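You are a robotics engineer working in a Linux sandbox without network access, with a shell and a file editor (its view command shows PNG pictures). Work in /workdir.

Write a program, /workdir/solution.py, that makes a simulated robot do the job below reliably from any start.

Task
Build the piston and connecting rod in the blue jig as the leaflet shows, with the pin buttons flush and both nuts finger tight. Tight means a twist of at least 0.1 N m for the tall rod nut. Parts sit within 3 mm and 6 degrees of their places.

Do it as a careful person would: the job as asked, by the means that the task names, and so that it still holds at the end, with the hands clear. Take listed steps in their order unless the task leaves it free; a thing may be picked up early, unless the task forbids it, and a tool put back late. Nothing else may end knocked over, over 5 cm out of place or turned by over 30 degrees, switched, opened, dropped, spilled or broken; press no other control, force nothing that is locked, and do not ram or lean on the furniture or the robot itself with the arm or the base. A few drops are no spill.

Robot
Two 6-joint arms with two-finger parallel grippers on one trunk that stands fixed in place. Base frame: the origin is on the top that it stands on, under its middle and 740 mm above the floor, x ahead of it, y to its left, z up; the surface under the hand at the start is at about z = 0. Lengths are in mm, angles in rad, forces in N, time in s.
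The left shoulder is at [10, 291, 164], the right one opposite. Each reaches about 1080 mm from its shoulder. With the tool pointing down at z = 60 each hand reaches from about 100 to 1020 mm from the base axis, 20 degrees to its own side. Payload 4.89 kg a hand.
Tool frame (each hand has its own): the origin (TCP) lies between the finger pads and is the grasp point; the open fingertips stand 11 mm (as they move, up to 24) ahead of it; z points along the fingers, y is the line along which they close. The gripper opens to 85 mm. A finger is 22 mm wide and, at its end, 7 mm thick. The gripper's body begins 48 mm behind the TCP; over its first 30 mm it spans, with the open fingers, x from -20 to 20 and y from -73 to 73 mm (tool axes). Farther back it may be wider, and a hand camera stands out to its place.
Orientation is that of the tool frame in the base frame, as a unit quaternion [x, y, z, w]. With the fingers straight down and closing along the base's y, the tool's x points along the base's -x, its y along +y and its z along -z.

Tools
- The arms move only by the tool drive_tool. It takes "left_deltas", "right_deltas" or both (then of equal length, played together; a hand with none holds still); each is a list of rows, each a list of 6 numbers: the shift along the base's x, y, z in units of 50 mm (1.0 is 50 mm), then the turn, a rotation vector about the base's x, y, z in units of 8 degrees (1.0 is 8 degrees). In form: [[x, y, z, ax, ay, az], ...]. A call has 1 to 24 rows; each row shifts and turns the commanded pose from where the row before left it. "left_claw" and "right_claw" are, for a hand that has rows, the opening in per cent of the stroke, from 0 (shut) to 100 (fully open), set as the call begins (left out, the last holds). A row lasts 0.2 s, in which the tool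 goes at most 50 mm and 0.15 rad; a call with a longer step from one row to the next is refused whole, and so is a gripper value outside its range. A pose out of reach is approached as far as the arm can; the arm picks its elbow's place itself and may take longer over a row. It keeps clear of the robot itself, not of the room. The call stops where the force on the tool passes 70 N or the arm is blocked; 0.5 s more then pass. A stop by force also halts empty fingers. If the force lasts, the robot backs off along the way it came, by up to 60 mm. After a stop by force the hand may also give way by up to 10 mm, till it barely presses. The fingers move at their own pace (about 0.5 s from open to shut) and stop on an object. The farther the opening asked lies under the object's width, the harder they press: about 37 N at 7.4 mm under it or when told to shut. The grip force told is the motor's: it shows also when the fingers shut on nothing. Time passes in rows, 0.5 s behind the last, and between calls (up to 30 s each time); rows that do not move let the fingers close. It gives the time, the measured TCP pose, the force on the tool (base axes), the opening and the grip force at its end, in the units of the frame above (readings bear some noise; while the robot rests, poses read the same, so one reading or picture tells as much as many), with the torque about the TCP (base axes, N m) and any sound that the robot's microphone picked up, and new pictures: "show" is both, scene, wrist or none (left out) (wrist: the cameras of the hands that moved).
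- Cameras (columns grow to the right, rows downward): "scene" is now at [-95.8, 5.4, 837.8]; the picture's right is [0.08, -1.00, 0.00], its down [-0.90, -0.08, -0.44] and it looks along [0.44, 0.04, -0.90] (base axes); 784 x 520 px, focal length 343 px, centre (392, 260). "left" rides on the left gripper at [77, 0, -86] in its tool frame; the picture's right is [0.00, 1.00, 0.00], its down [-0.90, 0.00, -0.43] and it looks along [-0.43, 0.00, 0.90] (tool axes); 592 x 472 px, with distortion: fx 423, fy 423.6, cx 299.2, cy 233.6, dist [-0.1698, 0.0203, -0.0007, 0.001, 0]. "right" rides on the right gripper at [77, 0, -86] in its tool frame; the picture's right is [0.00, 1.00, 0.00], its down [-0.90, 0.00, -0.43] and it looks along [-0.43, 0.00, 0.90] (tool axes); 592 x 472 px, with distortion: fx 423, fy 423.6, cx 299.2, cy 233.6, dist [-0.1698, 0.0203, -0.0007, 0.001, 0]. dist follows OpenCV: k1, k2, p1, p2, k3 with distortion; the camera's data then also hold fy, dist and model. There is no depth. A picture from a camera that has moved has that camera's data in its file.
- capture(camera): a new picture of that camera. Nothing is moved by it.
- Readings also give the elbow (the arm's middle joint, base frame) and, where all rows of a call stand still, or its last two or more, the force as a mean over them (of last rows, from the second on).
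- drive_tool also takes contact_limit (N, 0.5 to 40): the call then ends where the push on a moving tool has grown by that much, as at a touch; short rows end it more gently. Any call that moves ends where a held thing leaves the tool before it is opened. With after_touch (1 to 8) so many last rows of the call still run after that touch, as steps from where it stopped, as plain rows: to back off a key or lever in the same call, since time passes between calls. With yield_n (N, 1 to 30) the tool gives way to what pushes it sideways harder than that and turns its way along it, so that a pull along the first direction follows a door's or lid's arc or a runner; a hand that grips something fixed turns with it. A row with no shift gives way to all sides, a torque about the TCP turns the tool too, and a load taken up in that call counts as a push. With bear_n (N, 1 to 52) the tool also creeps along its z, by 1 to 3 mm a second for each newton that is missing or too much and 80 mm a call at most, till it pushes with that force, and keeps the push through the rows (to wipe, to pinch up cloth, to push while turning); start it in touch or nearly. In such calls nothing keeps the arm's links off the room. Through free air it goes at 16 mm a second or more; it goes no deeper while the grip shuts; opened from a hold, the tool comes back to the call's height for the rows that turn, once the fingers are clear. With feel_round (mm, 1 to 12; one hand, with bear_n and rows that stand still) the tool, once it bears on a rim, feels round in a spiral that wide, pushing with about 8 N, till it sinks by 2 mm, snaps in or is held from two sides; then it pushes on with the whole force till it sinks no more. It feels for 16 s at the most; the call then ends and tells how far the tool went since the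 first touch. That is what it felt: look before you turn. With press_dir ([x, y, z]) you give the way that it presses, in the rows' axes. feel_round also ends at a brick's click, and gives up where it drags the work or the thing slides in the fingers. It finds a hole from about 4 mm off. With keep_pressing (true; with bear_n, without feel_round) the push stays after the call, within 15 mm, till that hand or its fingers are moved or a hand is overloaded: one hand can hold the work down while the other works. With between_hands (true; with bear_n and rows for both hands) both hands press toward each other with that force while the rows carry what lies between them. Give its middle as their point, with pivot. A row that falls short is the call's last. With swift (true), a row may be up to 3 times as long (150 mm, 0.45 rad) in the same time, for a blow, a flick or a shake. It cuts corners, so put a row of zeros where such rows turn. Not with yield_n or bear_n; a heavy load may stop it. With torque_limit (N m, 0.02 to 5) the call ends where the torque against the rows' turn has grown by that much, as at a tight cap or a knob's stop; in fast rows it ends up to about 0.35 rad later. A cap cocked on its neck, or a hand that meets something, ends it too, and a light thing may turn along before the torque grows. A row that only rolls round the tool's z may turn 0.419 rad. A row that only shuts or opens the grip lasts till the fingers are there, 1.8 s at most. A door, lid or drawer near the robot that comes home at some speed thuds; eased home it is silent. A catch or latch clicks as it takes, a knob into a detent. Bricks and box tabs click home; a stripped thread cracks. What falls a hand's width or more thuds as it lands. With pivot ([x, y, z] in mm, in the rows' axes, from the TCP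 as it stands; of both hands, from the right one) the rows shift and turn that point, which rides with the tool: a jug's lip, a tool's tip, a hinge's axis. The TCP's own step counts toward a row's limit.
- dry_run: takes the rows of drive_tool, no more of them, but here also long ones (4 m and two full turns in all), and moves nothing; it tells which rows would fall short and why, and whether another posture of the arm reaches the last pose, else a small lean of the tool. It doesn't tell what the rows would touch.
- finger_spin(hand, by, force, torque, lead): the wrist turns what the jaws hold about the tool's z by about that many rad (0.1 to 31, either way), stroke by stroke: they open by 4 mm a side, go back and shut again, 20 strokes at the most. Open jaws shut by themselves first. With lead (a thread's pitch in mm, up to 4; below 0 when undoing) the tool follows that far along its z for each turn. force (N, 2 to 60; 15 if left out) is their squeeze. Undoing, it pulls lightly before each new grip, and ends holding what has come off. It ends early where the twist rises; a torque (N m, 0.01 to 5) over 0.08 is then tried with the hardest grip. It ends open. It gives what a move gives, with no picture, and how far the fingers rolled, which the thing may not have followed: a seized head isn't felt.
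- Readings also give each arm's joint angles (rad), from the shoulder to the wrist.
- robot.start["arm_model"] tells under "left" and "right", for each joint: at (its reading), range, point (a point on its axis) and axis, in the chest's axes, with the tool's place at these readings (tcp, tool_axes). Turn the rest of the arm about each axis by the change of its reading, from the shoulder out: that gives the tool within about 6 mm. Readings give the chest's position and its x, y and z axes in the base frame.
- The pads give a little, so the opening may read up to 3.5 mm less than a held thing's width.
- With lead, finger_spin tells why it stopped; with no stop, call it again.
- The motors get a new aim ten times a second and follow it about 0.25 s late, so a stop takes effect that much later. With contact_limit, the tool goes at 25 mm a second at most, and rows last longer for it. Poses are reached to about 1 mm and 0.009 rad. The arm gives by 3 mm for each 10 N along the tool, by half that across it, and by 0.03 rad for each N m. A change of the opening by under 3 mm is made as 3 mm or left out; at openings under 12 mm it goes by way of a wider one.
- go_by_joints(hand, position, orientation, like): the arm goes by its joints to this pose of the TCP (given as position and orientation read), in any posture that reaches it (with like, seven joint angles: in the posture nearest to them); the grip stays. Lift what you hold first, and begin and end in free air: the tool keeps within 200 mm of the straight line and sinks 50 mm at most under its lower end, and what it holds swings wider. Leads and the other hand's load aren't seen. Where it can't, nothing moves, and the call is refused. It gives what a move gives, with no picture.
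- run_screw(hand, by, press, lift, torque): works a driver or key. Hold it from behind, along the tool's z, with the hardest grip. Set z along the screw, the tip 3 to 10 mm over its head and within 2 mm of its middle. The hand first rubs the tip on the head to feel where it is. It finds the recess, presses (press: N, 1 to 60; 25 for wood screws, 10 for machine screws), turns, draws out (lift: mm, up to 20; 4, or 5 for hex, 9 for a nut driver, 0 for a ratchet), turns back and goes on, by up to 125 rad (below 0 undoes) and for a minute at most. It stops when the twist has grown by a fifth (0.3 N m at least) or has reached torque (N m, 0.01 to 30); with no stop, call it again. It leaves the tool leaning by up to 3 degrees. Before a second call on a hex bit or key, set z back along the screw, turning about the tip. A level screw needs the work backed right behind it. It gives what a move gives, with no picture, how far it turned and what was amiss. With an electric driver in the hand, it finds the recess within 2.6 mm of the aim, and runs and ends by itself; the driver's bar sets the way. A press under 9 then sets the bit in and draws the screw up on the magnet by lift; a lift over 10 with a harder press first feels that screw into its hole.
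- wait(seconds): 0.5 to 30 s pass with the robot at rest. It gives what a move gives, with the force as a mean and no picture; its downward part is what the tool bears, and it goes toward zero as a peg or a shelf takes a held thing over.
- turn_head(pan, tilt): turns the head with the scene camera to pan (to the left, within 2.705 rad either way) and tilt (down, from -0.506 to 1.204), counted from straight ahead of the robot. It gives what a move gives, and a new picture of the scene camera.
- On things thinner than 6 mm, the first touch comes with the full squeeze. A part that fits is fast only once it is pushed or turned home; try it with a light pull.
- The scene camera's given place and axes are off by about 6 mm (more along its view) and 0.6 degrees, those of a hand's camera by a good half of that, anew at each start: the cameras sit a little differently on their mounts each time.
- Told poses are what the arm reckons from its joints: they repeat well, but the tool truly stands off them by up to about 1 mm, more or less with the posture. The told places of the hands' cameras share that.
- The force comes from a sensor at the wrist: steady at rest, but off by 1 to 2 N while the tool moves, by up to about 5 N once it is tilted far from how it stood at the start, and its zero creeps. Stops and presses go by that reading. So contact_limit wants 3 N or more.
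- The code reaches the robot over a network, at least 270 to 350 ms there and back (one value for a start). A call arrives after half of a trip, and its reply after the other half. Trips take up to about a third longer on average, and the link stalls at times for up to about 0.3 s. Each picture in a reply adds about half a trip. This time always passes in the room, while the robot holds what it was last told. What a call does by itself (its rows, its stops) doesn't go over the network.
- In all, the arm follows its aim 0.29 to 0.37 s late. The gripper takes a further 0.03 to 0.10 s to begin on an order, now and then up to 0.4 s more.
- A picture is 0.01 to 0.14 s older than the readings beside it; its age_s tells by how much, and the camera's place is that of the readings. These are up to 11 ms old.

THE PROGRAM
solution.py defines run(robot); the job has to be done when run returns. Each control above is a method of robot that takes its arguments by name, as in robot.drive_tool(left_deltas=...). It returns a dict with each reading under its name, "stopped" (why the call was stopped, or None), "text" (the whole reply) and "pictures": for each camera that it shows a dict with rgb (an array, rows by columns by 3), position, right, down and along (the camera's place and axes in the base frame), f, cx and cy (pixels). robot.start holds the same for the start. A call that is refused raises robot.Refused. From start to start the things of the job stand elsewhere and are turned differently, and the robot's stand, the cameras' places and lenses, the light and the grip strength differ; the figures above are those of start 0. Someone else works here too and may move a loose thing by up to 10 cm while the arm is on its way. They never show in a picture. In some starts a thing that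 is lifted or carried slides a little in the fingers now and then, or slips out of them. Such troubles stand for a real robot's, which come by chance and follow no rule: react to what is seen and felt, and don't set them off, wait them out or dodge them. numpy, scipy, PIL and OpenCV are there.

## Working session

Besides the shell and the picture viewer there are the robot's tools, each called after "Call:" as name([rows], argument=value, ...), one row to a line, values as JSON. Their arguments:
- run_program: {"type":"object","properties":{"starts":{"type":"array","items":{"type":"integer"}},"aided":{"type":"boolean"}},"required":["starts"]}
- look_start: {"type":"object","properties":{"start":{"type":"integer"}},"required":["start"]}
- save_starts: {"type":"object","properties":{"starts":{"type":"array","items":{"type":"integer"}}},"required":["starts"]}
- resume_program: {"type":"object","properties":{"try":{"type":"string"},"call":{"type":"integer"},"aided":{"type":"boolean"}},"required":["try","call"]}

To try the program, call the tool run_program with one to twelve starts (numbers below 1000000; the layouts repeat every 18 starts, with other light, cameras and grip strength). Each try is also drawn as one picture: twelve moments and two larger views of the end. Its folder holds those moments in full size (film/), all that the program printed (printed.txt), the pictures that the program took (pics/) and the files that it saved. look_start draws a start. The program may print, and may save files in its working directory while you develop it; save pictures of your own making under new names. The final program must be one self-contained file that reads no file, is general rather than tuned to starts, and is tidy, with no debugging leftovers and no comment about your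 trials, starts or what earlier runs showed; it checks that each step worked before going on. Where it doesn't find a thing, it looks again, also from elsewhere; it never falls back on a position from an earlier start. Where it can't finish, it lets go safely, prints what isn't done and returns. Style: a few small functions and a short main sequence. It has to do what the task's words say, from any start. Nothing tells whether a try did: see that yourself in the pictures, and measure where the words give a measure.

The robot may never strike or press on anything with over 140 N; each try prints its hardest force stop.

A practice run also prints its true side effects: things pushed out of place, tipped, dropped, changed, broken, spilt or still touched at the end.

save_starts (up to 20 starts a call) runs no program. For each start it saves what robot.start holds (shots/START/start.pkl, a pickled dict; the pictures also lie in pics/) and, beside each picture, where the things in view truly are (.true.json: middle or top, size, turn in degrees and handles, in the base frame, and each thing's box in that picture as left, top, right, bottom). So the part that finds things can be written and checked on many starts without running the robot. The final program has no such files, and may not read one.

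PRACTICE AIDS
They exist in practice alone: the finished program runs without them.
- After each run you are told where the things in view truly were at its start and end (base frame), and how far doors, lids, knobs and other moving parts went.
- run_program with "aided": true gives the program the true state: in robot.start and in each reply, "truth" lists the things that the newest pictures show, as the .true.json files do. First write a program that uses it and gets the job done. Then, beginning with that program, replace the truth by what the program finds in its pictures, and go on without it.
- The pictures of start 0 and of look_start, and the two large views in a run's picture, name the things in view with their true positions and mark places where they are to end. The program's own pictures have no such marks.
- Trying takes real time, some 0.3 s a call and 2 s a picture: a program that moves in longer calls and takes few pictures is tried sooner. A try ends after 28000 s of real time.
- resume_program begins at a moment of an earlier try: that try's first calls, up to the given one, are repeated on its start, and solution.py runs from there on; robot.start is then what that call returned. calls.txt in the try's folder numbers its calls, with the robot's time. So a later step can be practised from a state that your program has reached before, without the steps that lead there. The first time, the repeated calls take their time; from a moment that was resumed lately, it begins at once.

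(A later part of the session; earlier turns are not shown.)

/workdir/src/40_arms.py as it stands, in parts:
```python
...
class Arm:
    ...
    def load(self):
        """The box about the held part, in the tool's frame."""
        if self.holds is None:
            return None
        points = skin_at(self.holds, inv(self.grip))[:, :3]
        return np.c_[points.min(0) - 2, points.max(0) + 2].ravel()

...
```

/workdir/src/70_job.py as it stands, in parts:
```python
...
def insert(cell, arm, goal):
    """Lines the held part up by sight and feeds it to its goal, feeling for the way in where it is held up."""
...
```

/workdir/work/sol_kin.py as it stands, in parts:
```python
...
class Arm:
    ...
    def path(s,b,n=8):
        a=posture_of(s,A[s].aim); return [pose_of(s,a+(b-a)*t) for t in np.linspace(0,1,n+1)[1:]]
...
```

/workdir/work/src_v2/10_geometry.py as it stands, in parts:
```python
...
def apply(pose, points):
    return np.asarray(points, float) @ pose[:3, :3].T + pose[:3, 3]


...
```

View /workdir/work/m.png

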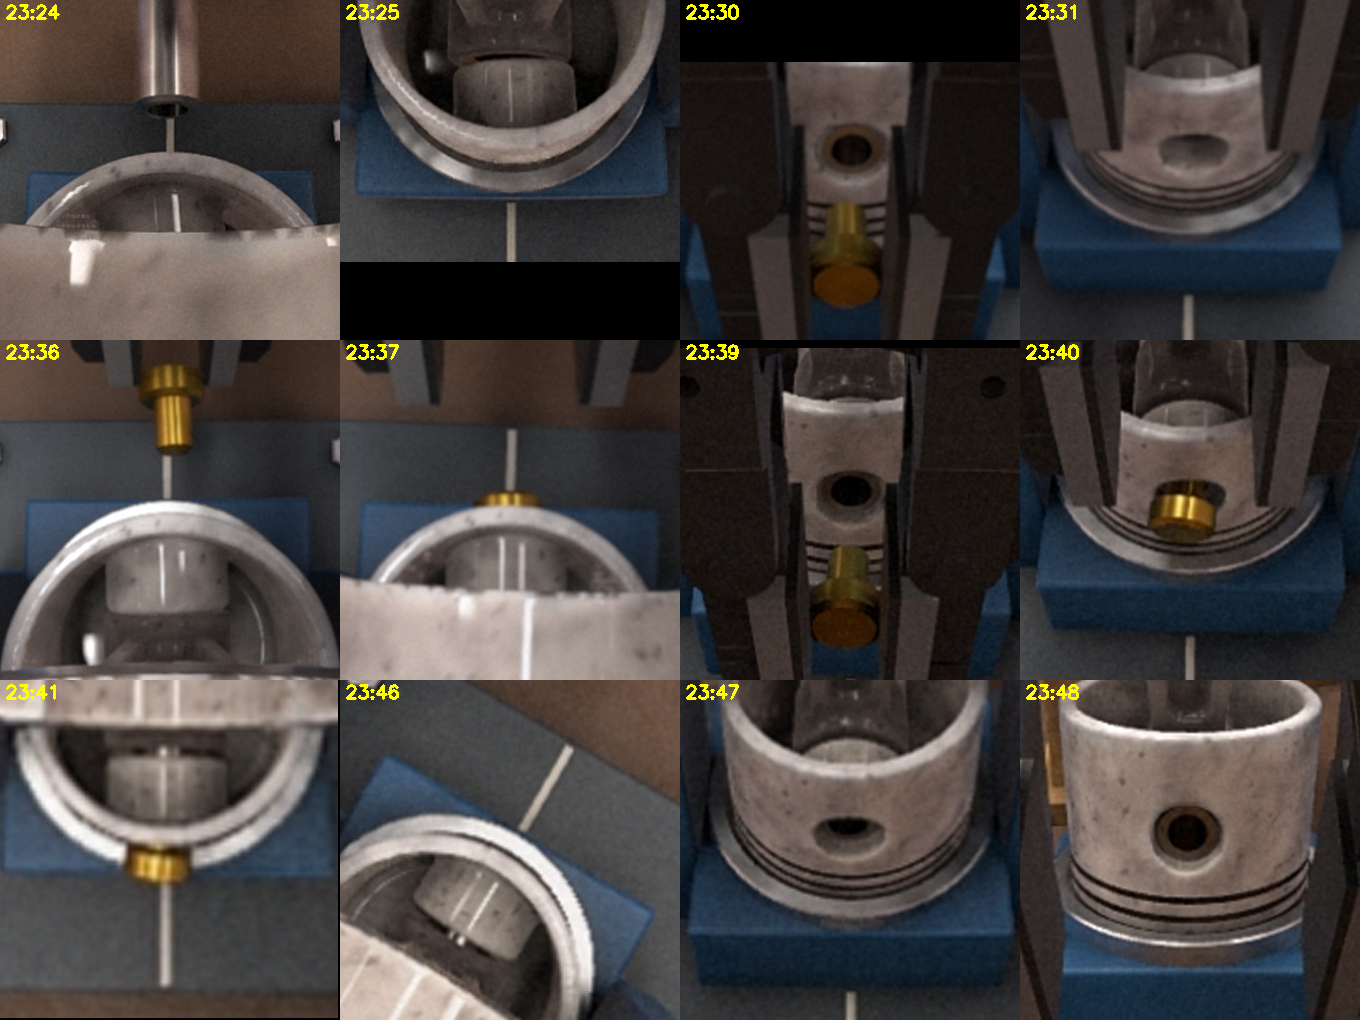

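```bash
cd /workdir; python3 - <<'E'
import sys; sys.path.insert(0,'/workdir/work')
from dv import *
for run in ('020_start23','020_start25','020_start30','020_start26','020_start20'):
    print(run)
    for f in sorted(glob.glob(f'/workdir/runs/{run}/views/*.pkl')):
        d=pickle.load(open(f,'rb')); n=int(f[-7:-4])
        if 'jig' not in d['things'] or 'rod' not in d['built'] or 'lower shell' in d['built']: continue
        J=np.linalg.inv(d['things']['jig']); out=[]
        for t in d['truth']:
            if t['name'] in('pin button','gudgeon pin','new piston') and 'centre' in t:
                c=S.apply(J,t['centre'])
                if abs(c[0])<30 and c[2]>30: out.append('%s(%.0f %.0f %.0f y%d t%d)'%(t['name'][-6:],*c,t['yaw'],t['tilt']))
        if out: print(' ',n,d['side'][0],d['holds'] or '',*out)
E
for s in 25 30; do echo "--- $s"; sed -n '/===== pin /,$p' runs/020_start$s/log.txt | grep -v "pic [0-9]* [a-z]*$" | cut -c1-200 | head -42; done
```

```text
020_start23
  23 r  piston(0 -0 60 y-85 t0) on pin(-19 -331 38 y-63 t0)
  24 r pin piston(0 -0 60 y-85 t0) on pin(1 -63 64 y-89 t2)
  25 r  piston(0 -0 60 y-88 t0) on pin(1 -21 63 y-89 t2)
  26 r  piston(0 -0 60 y-88 t0) on pin(1 -21 63 y-89 t2)
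  27 r  piston(0 -0 60 y-88 t0) on pin(1 -21 63 y-89 t2)
  28 r  piston(0 -0 60 y-88 t0) on pin(1 -21 63 y-89 t2)
  29 l  piston(0 1 60 y-89 t0) on pin(0 -4 63 y-89 t7)
  30 l first button piston(0 1 60 y-89 t0) on pin(0 -4 63 y-89 t7) button(-1 -52 63 y-180 t90)
  31 l  piston(0 1 60 y-89 t0) on pin(0 1 63 y-89 t11)
  32 l  piston(0 1 60 y-89 t0) on pin(0 1 63 y-89 t11) button(-5 197 38 y95 t94)
  33 l  piston(0 1 60 y-89 t0) on pin(0 1 63 y-89 t11)
  34 l  piston(0 1 60 y-89 t0) on pin(0 1 63 y-89 t11)
  35 l  piston(0 1 60 y-89 t0) on pin(0 1 63 y-89 t11)
  36 l first button piston(0 1 60 y-89 t0) on pin(0 1 63 y-89 t11) button(-1 -50 63 y1 t93)
  37 l  piston(0 1 60 y-89 t0) on pin(0 5 63 y-89 t12) button(0 -24 62 y2 t94)
  38 r  piston(0 1 60 y-89 t0) on pin(0 5 63 y-90 t13) button(0 -16 63 y2 t88) button(-5 197 38 y95 t94)
  39 r second button piston(0 1 60 y-90 t0) on pin(0 5 63 y-90 t20) button(0 -16 63 y1 t88) button(1 52 64 y-6 t88)
  40 r  piston(0 1 60 y-90 t0) on pin(0 3 63 y-90 t21) button(0 -16 63 y1 t88) button(1 26 62 y11 t101)
  41 r  piston(0 1 60 y-90 t0) on pin(0 3 63 y-91 t21) button(0 -16 63 y1 t88) button(1 26 62 y10 t102)
  42 r  piston(0 1 60 y-91 t0) on pin(0 3 63 y-91 t21) button(0 -16 63 y0 t89) button(1 27 62 y9 t102)
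  43 r  piston(0 1 60 y-91 t0) on pin(0 3 63 y-91 t21) button(0 -16 63 y0 t89) button(1 27 62 y9 t102)
  44 r  piston(0 1 60 y-91 t0) on pin(0 3 63 y-91 t21) button(0 -16 63 y0 t89)
  45 r  piston(0 1 60 y-91 t0) on pin(0 3 63 y-91 t21) button(0 -16 63 y0 t89)
  46 r  piston(0 1 60 y-91 t0) on pin(0 3 63 y-91 t20) button(0 -16 63 y0 t89)
  47 r  piston(0 1 60 y-91 t0) on pin(0 3 63 y-91 t20) button(0 -16 63 y0 t89)
  48 r  piston(0 1 60 y-91 t0) on pin(0 3 63 y-91 t22) button(0 -15 63 y0 t89)
  49 r  piston(0 1 60 y-91 t0) on pin(0 3 63 y-91 t22) button(0 -15 63 y0 t89)
  50 r  piston(0 1 60 y-91 t0) on pin(0 3 63 y-91 t22) button(0 -15 63 y0 t89)
  51 r  piston(0 1 60 y-91 t0) on pin(0 3 63 y-91 t22) button(0 -15 63 y0 t89)
020_start25
  27 l  piston(-1 1 60 y-91 t0) button(21 -350 38 y116 t94)
  28 l pin piston(-1 1 60 y-91 t0) on pin(-0 -63 63 y90 t1)
  29 l  piston(-0 2 60 y-91 t0) on pin(-0 -16 63 y90 t3)
  30 l  piston(-0 2 60 y-91 t0) on pin(-0 -16 63 y90 t3) button(20 -350 38 y126 t94)
  31 l  piston(-0 2 60 y-91 t0) on pin(-0 -16 63 y90 t3)
  32 l  piston(-0 2 60 y-91 t0) on pin(-0 -16 63 y90 t3) button(20 -350 38 y126 t94)
  33 l  piston(-0 2 60 y-91 t0) on pin(-0 -3 63 y90 t0) button(20 -350 38 y126 t94)
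  34 l first button piston(-0 2 60 y-91 t0) on pin(-0 -3 63 y90 t0) button(-1 -51 62 y-177 t88)
  35 l  piston(-0 2 60 y-91 t0) on pin(-0 6 63 y90 t3) button(-0 -23 62 y177 t92)
  36 r  piston(-0 2 60 y-91 t0) on pin(-0 6 63 y89 t3) button(-0 -15 63 y-177 t88)
  37 r second button piston(-0 2 60 y-91 t0) on pin(-0 6 63 y89 t2) button(-0 -15 63 y-177 t88) button(-0 52 62 y-143 t88)
  38 r  piston(-0 2 60 y-91 t0) on pin(-0 3 63 y89 t2) button(-0 -15 63 y-180 t89)
  39 r  piston(-0 2 60 y-91 t0) on pin(-0 3 63 y89 t2) button(-0 -15 63 y-179 t89)
  40 r  piston(-0 2 60 y-91 t0) on pin(-0 3 63 y89 t1) button(-0 -15 63 y-179 t89)
  41 r  piston(-0 2 60 y-91 t0) on pin(-0 3 63 y89 t1) button(-0 -15 63 y-179 t89)
  42 r  piston(-0 2 60 y-91 t0) on pin(-0 3 63 y89 t1) button(-0 -15 63 y-179 t89)
  43 r  piston(-0 2 60 y-91 t0) on pin(-0 3 63 y89 t1) button(-0 -15 63 y-179 t89)
  44 r  piston(-0 2 60 y-91 t0) on pin(-0 3 63 y89 t1) button(-0 -15 63 y-179 t89)
  45 r  piston(-0 2 60 y-91 t0) on pin(-0 3 63 y89 t1) button(-0 -15 63 y-179 t89)
  46 r  piston(-0 2 60 y-91 t0) on pin(-0 3 63 y89 t1) button(-0 -15 63 y-179 t89)
  47 r  piston(-0 2 60 y-91 t0) on pin(-0 3 63 y89 t1) button(-0 -15 63 y-179 t89)
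  48 r  piston(-0 2 60 y-91 t0) on pin(-0 3 63 y89 t1) button(-0 -15 63 y-179 t89)
  49 r  piston(-0 2 60 y-91 t0) on pin(-0 3 63 y89 t1) button(-0 -15 63 y-179 t89)
  50 r  piston(-0 2 60 y-91 t0) on pin(-0 3 63 y89 t1) button(-0 -15 63 y-179 t89)
  51 r  piston(-0 2 60 y-91 t0) on pin(-0 3 63 y89 t1) button(-0 -15 63 y-179 t89)
  52 r  piston(-0 1 60 y-91 t0) on pin(-0 3 63 y89 t2) button(-0 -16 63 y-179 t89)
  53 r  piston(-0 1 60 y-91 t0) on pin(-0 3 63 y89 t2) button(-0 -16 63 y-179 t89)
  54 r  piston(-0 1 60 y-91 t0) on pin(-0 3 63 y89 t2) button(-0 -16 63 y-179 t89)
  55 r  piston(-0 1 60 y-91 t0) on pin(-0 3 63 y89 t2) button(-0 -16 63 y-179 t89)
  56 r  piston(-0 1 60 y-91 t0) on pin(-0 3 63 y89 t2) button(-0 -16 63 y-179 t89)
  57 r  piston(-0 1 60 y-91 t0) on pin(-0 3 63 y89 t2) button(-0 -16 63 y-179 t89)
  58 r  piston(-0 1 60 y-91 t0) on pin(-0 3 63 y89 t2) button(-0 -16 63 y-179 t89)
020_start30
  25 l  piston(-1 -0 60 y90 t0) button(-21 -310 38 y90 t94)
  26 l pin piston(-1 -0 60 y90 t0) on pin(0 -63 64 y89 t2)
  27 l  piston(-1 1 60 y91 t0) on pin(0 -20 63 y90 t2)
  28 l  piston(-1 1 60 y91 t0) on pin(-1 -4 63 y91 t1) button(-21 -311 38 y44 t94)
  29 l first button piston(-1 1 60 y91 t0) on pin(-1 -4 63 y91 t1) button(-1 -50 63 y-18 t87)
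  30 l  piston(-1 1 60 y91 t0) on pin(-1 5 63 y91 t1)
  31 l  piston(-1 1 60 y91 t0) on pin(-1 5 63 y91 t1)
  32 l  piston(-1 1 60 y91 t0) on pin(-1 5 63 y91 t1)
  33 l  piston(-1 1 60 y91 t0) on pin(-1 5 63 y91 t1)
  34 r  piston(-1 1 60 y91 t0) on pin(-1 5 63 y91 t0)
  35 r second button piston(-1 1 60 y92 t0) on pin(-1 5 63 y92 t0) button(-2 51 62 y-5 t88)
  36 r  piston(-1 1 60 y92 t0) on pin(-1 -3 63 y92 t1)
  37 r  piston(-1 1 60 y92 t0) on pin(-1 -3 63 y91 t3)
  38 r  piston(-1 1 60 y91 t0) on pin(-1 -3 63 y91 t3)
  39 r  piston(-1 1 60 y91 t0) on pin(-1 -3 63 y91 t3)
  40 r  piston(-1 1 60 y91 t0) on pin(-1 -3 63 y91 t3)
020_start26
  23 l  piston(-2 1 60 y90 t0)
  24 l pin piston(-2 1 60 y90 t0) on pin(-1 -63 63 y-89 t2)
  25 l  piston(-2 2 60 y92 t0) on pin(-1 -20 63 y-88 t3)
  26 l  piston(-2 2 60 y92 t0) on pin(-1 -20 63 y-88 t3)
  27 l  piston(-2 2 60 y92 t0) on pin(-1 -20 63 y-88 t3)
  28 l  piston(-2 2 60 y92 t0) on pin(-1 -20 63 y-88 t3)
  29 l  piston(-2 2 60 y91 t0) on pin(-2 -3 63 y-89 t16)
  30 l first button piston(-2 2 60 y91 t0) on pin(-2 -3 63 y-89 t16) button(-1 -50 64 y-12 t88)
  31 l  piston(-2 2 60 y92 t0) on pin(-2 -2 63 y-89 t20)
  32 l  piston(-2 2 60 y92 t0) on pin(-2 -2 63 y-89 t20) button(-1 -22 62 y23 t93)
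  33 l  piston(-2 2 60 y92 t0) on pin(-2 -2 63 y-89 t20) button(-1 -22 62 y23 t93)
  34 l  piston(-2 2 60 y92 t0) on pin(-2 -2 63 y-89 t20) button(-1 -22 62 y23 t93)
  35 r  piston(-2 2 60 y92 t0) on pin(-2 3 63 y-89 t20) button(-1 -15 63 y-1 t90)
  36 r second button piston(-2 2 60 y92 t0) on pin(-2 3 63 y-89 t20) button(-1 -15 63 y-1 t90) button(-1 52 63 y-34 t87)
  37 r  piston(-2 2 60 y92 t0) on pin(-2 3 63 y-89 t20) button(-1 -15 63 y0 t90) button(-2 27 62 y34 t100)
  38 r  piston(-2 2 60 y91 t0) on pin(-2 2 63 y-89 t18) button(-1 -17 63 y0 t90) button(-2 21 63 y1 t90)
  39 l  piston(-2 2 60 y91 t0) on pin(-2 2 63 y-89 t18) button(-1 -17 63 y-1 t90) button(-2 21 63 y1 t90)
  40 r  piston(-2 2 60 y91 t0) on pin(-2 2 63 y-89 t18) button(-1 -17 63 y-1 t90)
  41 r lower shell piston(-2 2 60 y91 t0) on pin(-2 2 63 y-89 t18) button(-1 -17 63 y-1 t90)
  42 r  piston(-2 2 60 y91 t0) on pin(-2 2 63 y-89 t19) button(-1 -17 63 y0 t90)
020_start20
  23 r  piston(-1 -2 60 y-88 t0)
  24 r pin piston(-1 -2 60 y-88 t0) on pin(-1 -64 64 y91 t2)
  25 r  piston(-1 0 60 y-92 t0) on pin(-2 -17 63 y87 t1)
  26 r  piston(-1 0 60 y-92 t0) on pin(-2 -17 63 y87 t1)
  27 r  piston(-1 0 60 y-92 t0) on pin(-2 -17 63 y87 t1)
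  28 r  piston(-1 0 60 y-92 t0) on pin(-2 -17 63 y87 t1)
  29 r  piston(-1 0 60 y-92 t0) on pin(-1 -6 63 y88 t1)
  30 r first button piston(-1 0 60 y-92 t0) on pin(-1 -6 63 y88 t1) button(0 -51 62 y-180 t90)
  31 r  piston(-1 0 60 y-92 t0) on pin(-1 8 63 y88 t0)
  32 r  piston(-1 0 60 y-92 t0) on pin(-1 8 63 y88 t0) button(-2 -23 61 y161 t80)
  33 r  piston(-1 0 60 y-92 t0) on pin(-1 8 63 y88 t0) button(-2 -23 61 y161 t80)
  34 r  piston(-1 0 60 y-92 t0) on pin(-1 8 63 y88 t0) button(-2 -23 61 y161 t80)
  35 l  piston(-1 0 60 y-92 t0) on pin(-1 11 63 y89 t0) button(-2 -18 62 y160 t81)
  36 l second button piston(-1 0 60 y-92 t0) on pin(-1 11 63 y89 t1) button(-2 -18 62 y160 t81) button(-1 51 63 y164 t89)
  37 l  piston(-1 0 60 y-92 t0) on pin(-1 5 63 y89 t2) button(-2 -18 63 y173 t88) button(1 24 62 y-152 t97)
  38 l  piston(-1 -1 60 y-92 t0) on pin(-1 -1 63 y88 t1) button(-2 -19 63 y178 t90) button(-1 18 63 y178 t90)
  39 r  piston(-1 -1 60 y-92 t0) on pin(-1 -1 63 y88 t0) button(-2 -19 63 y178 t90) button(-1 18 63 y178 t90)
  40 l  piston(-1 -1 60 y-92 t0) on pin(-1 -1 63 y88 t0) button(-2 -19 63 y178 t90)
  41 l lower shell piston(-1 -1 60 y-92 t0) on pin(-1 -1 63 y88 t0) button(-2 -19 63 y178 t90)
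  42 l  piston(-1 -1 60 y-92 t0) on pin(-1 -1 63 y88 t0) button(-2 -19 63 y177 t90)
--- 25
 263.1 ===== pin cpu 116.78 MB 389 19:48
 279.0 take pin left [0.0 25.3 13.1 | 119.3 -119.3 15.7] 28 7 (15.0 15.0)
 279.0 confirm pin board [0.3 1.1 -0.2 | -0.0 0.0 0.2] 0.75
 279.0 confirm pin [0.2 0.1 0.0 | -0.0 -0.0 -0.2] 0.55
 297.1 pic 28 left TRUE-belief (-0.13 -0.84 -0.59) tilt 1 yaw 90.00
 297.1 in hand pin (-0.01 1.8 -4.1 -0.31 -0.02 0.09) -> (-0.02 0.40 1.8) 0.68
 297.1 sighted piston [-0.7 -0.4 0.3 | 0.0 -0.0 0.2] 0.68
 301.5 insert pin 25.37 (0.10 -0.30 -0.60)
 308.2 felt -4.94 (-0.74 -4.9 1.8 1.2 0.42 -0.23) (-0.10 3.6 -0.60) 19]
stopped in row 2 (left hand): it sank and bears again, or is held from two sides; the commanded pose is now the measured one
 312.3 sighted piston [0.1 0.9 0.1 | 0.0 -0.0 -0.7] 0.63
 312.3 inspect pin [0.5 0.1 0.0 | -0.0 -0.0 -0.5] 0.19
 319.0 locate pin [206.6 -24.7 17.1 | -0.0 -0.0 -0.5] 0.60
 330.7 closely pin [273.4 -2.8 62.8 | -0.0 0.0 8.7] 0.46
 349.0 press -1 [-0.0 -21.7 15.7 | -110.4 110.4 29.6] -2.39 (-0.90 3.0 -0.70) False
 351.6 ===== pin buttons cpu 127.18 MB 389 19:51
 364.7 take first button left [-8.7 -7.8 15.1 | -110.4 110.4 -29.6] 28 8.50 (30.2 0.00)
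 364.7 confirm pin board [0.7 0.2 0.3 | -0.0 0.0 -0.3] 0.74
 364.7 confirm first button [0.1 0.1 0.0 | -0.0 0.0 0.1] 0.64
 380.5 pic 34 left TRUE-belief (0.60 0.37 -1.6) tilt 88 yaw -177.00
 380.5 in hand first button (-0.01 -5.8 -6.4 0.44 -0.00 0.05) -> (0.05 -0.16 -0.20) 0.57
 380.5 sighted piston [0.1 2.3 0.1 | -0.0 -0.0 0.3] 0.69
 384.9 insert first button 0.11 (0.40 0.70 0.40)
 389.0 sighted piston [-0.0 2.0 0.1 | -0.0 -0.0 -0.2] 0.63
 389.0 inspect first button [0.2 -0.2 -0.2 | 0.4 -0.0 0.3] 0.48
 405.9 press -1 [-0.0 -21.7 15.7 | -110.4 110.4 29.6] -2.39 (-0.60 3.9 -0.60) False
 414.0 take second button right [-0.0 -7.8 17.5 | 127.3 -127.3 0.0] 28 8.50 (4.0 0.00)
 414.0 confirm bearing board [0.2 0.9 0.9 | 0.0 0.0 0.0] 0.75
 414.0 confirm second button [-0.1 -0.1 0.0 | -0.0 -0.0 -0.0] 0.81
 430.4 pic 37 right TRUE-belief (0.48 -1.3 -1.8) tilt 88 yaw -143.00
 430.4 in hand second button (-0.00 0.09 -0.22 0.79 -0.01 -0.00) -> (0.00 0.00 0.10) 0.45
 430.4 sighted piston [0.1 -1.3 0.1 | 0.0 -0.0 -0.6] 0.72
 437.3 insert second button 0.37 (-0.30 -1.2 2.2)
 441.4 sighted piston [-0.3 -0.2 0.0 | -0.0 -0.0 -0.8] 0.72
 441.4 inspect second button [0.2 0.3 0.2 | -0.1 -0.0 0.1] 0.32
 453.0 press 1 [-0.0 -21.7 15.7 | -110.4 110.4 29.6] -1.80 (-1.9 -5.2 0.20) False
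 457.1 pic 39 right [('piston', -21.0), ('on pin', -22.0), ('button', -4.0), ('button', -116.0)]
 457.1 brass (65.7 47.9 39.6) (148.0 119.1 108.2)
 457.1 SETBACK the second button is not in its place
 472.5 locate second button [253.7 -117.6 0.0 | 89.8 7.8 7.8] 0.62
 489.0 closely second button [273.8 -31.1 60.8 | -0.2 -2.6 -179.6] 0.54
 489.0 SETBACK the second button cannot be taken
--- 30
 259.9 ===== pin cpu 108.99 MB 395 19:47
 273.3 take pin left [0.0 21.5 15.5 | -127.3 -127.3 -0.0] 28 7 (0.00 0.00)
 273.3 confirm pin board [-0.4 -0.1 0.0 | 0.0 -0.0 -0.0] 0.79
 273.3 confirm pin [-0.0 -0.0 -0.0 | 0.0 -0.0 -0.2] 0.63
 293.4 pic 26 left TRUE-belief (0.18 0.33 0.67) tilt 2 yaw 89.00
 293.4 in hand pin (0.08 -4.5 -3.8 -1.5 0.04 0.23) -> (0.09 -0.13 1.2) 0.50
 293.4 sighted piston [-0.1 0.8 0.0 | -0.0 -0.0 -0.1] 0.45
 298.7 insert pin 0.14 (1.9 0.80 1.0)
 302.7 sighted piston [-0.4 1.4 0.1 | -0.0 0.0 1.7] 0.72
 302.7 inspect pin [0.2 -0.0 -0.0 | 0.2 -0.0 -0.4] 0.63
 314.5 press -1 [-0.0 -21.7 15.7 | -110.4 110.4 29.6] -1.30 (-0.80 5.5 0.90) False
 317.1 ===== pin buttons cpu 115.57 MB 395 19:49
 330.5 take first button left [-0.0 -7.8 17.5 | 127.3 127.3 -0.0] 28 8.50 (4.0 0.00)
 330.5 confirm pin board [1.0 0.1 -0.1 | 0.0 -0.0 0.1] 0.70
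 330.5 confirm first button [-0.4 -0.1 0.0 | -0.0 -0.0 -0.1] 0.54
 339.4 SETBACK the left arm did not get there (it fell short)
 345.3 pic 29 left TRUE-belief (1.4 0.84 -0.37) tilt 87 yaw -18.00
 345.3 in hand first button (0.00 0.49 1.1 -0.01 -0.00 0.05) -> (0.03 0.05 1.8) 0.37
 345.3 sighted piston [0.2 0.7 0.1 | 0.0 -0.0 0.1] 0.63
 350.1 insert first button 0.55 (-0.60 0.70 1.4)
 354.1 sighted piston [-0.0 0.3 0.2 | 0.0 0.0 0.3] 0.70
 354.1 inspect first button [0.0 0.0 0.0 | -0.0 -0.0 0.0] 0.00
 360.9 locate first button [219.5 -37.0 62.9 | -0.0 0.0 179.9] 0.44
 378.7 closely first button [222.0 -41.0 61.4 | -0.1 -2.1 179.1] 0.55
 397.1 press -1 [-0.0 -21.7 15.7 | -110.4 110.4 29.6] -1.60 (-1.3 4.2 0.50) False
 406.2 take second button right [8.7 -7.8 15.1 | 110.4 -110.4 -29.6] 28 8.50 (30.2 0.00)
 406.2 confirm bearing board [0.0 0.8 0.2 | 0.0 0.0 -0.0] 0.65
 406.2 confirm second button [-0.2 -0.1 0.0 | -0.0 -0.0 -0.1] 0.76
 421.6 pic 35 right TRUE-belief (0.83 -1.1 -1.6) tilt 88 yaw -5.00
 421.6 in hand second button (0.00 5.7 -7.7 -0.58 0.00 -0.04) -> (0.14 0.16 -1.4) 0.47
 421.6 sighted piston [-0.0 -0.5 0.0 | 0.0 0.0 1.0] 0.71
 428.6 insert second button 0.26 (-0.10 -0.50 0.40)
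 432.3 sighted piston [-0.1 0.3 0.0 | -0.0 -0.0 1.6] 0.76
 432.3 inspect second button [0.1 0.0 0.0 | 0.0 -0.0 0.0] 0.35
 443.6 press 1 [-0.0 -19.4 18.5 | -115.2 115.2 22.4] -1.03 (-0.50 -7.0 1.8) False
 447.7 pic 37 right [('piston', -71.0), ('on pin', -67.0), ('button', 4.0), ('button', -185.0)]
 447.7 brass (52.3 44.9 40.8) (134.2 114.5 103.9)
 447.7 SETBACK the second button is not in its place
 463.4 locate second button [214.5 -187.0 0.0 | 89.7 -8.0 -8.0] 0.60
 478.0 closely second button [214.8 -185.0 0.5 | -2.8 121.9 129.3] 0.60
```

```bash
cd /workdir; wc -l src/*.py
```

```text
  174 src/10_geometry.py
  127 src/20_models.py
  175 src/25_robot.py
  150 src/30_vision.py
  221 src/35_search.py
  238 src/40_arms.py
   99 src/50_find.py
  150 src/60_plan.py
  383 src/70_job.py
   57 src/90_main.py
   69 src/dev.py
 1843 total
```

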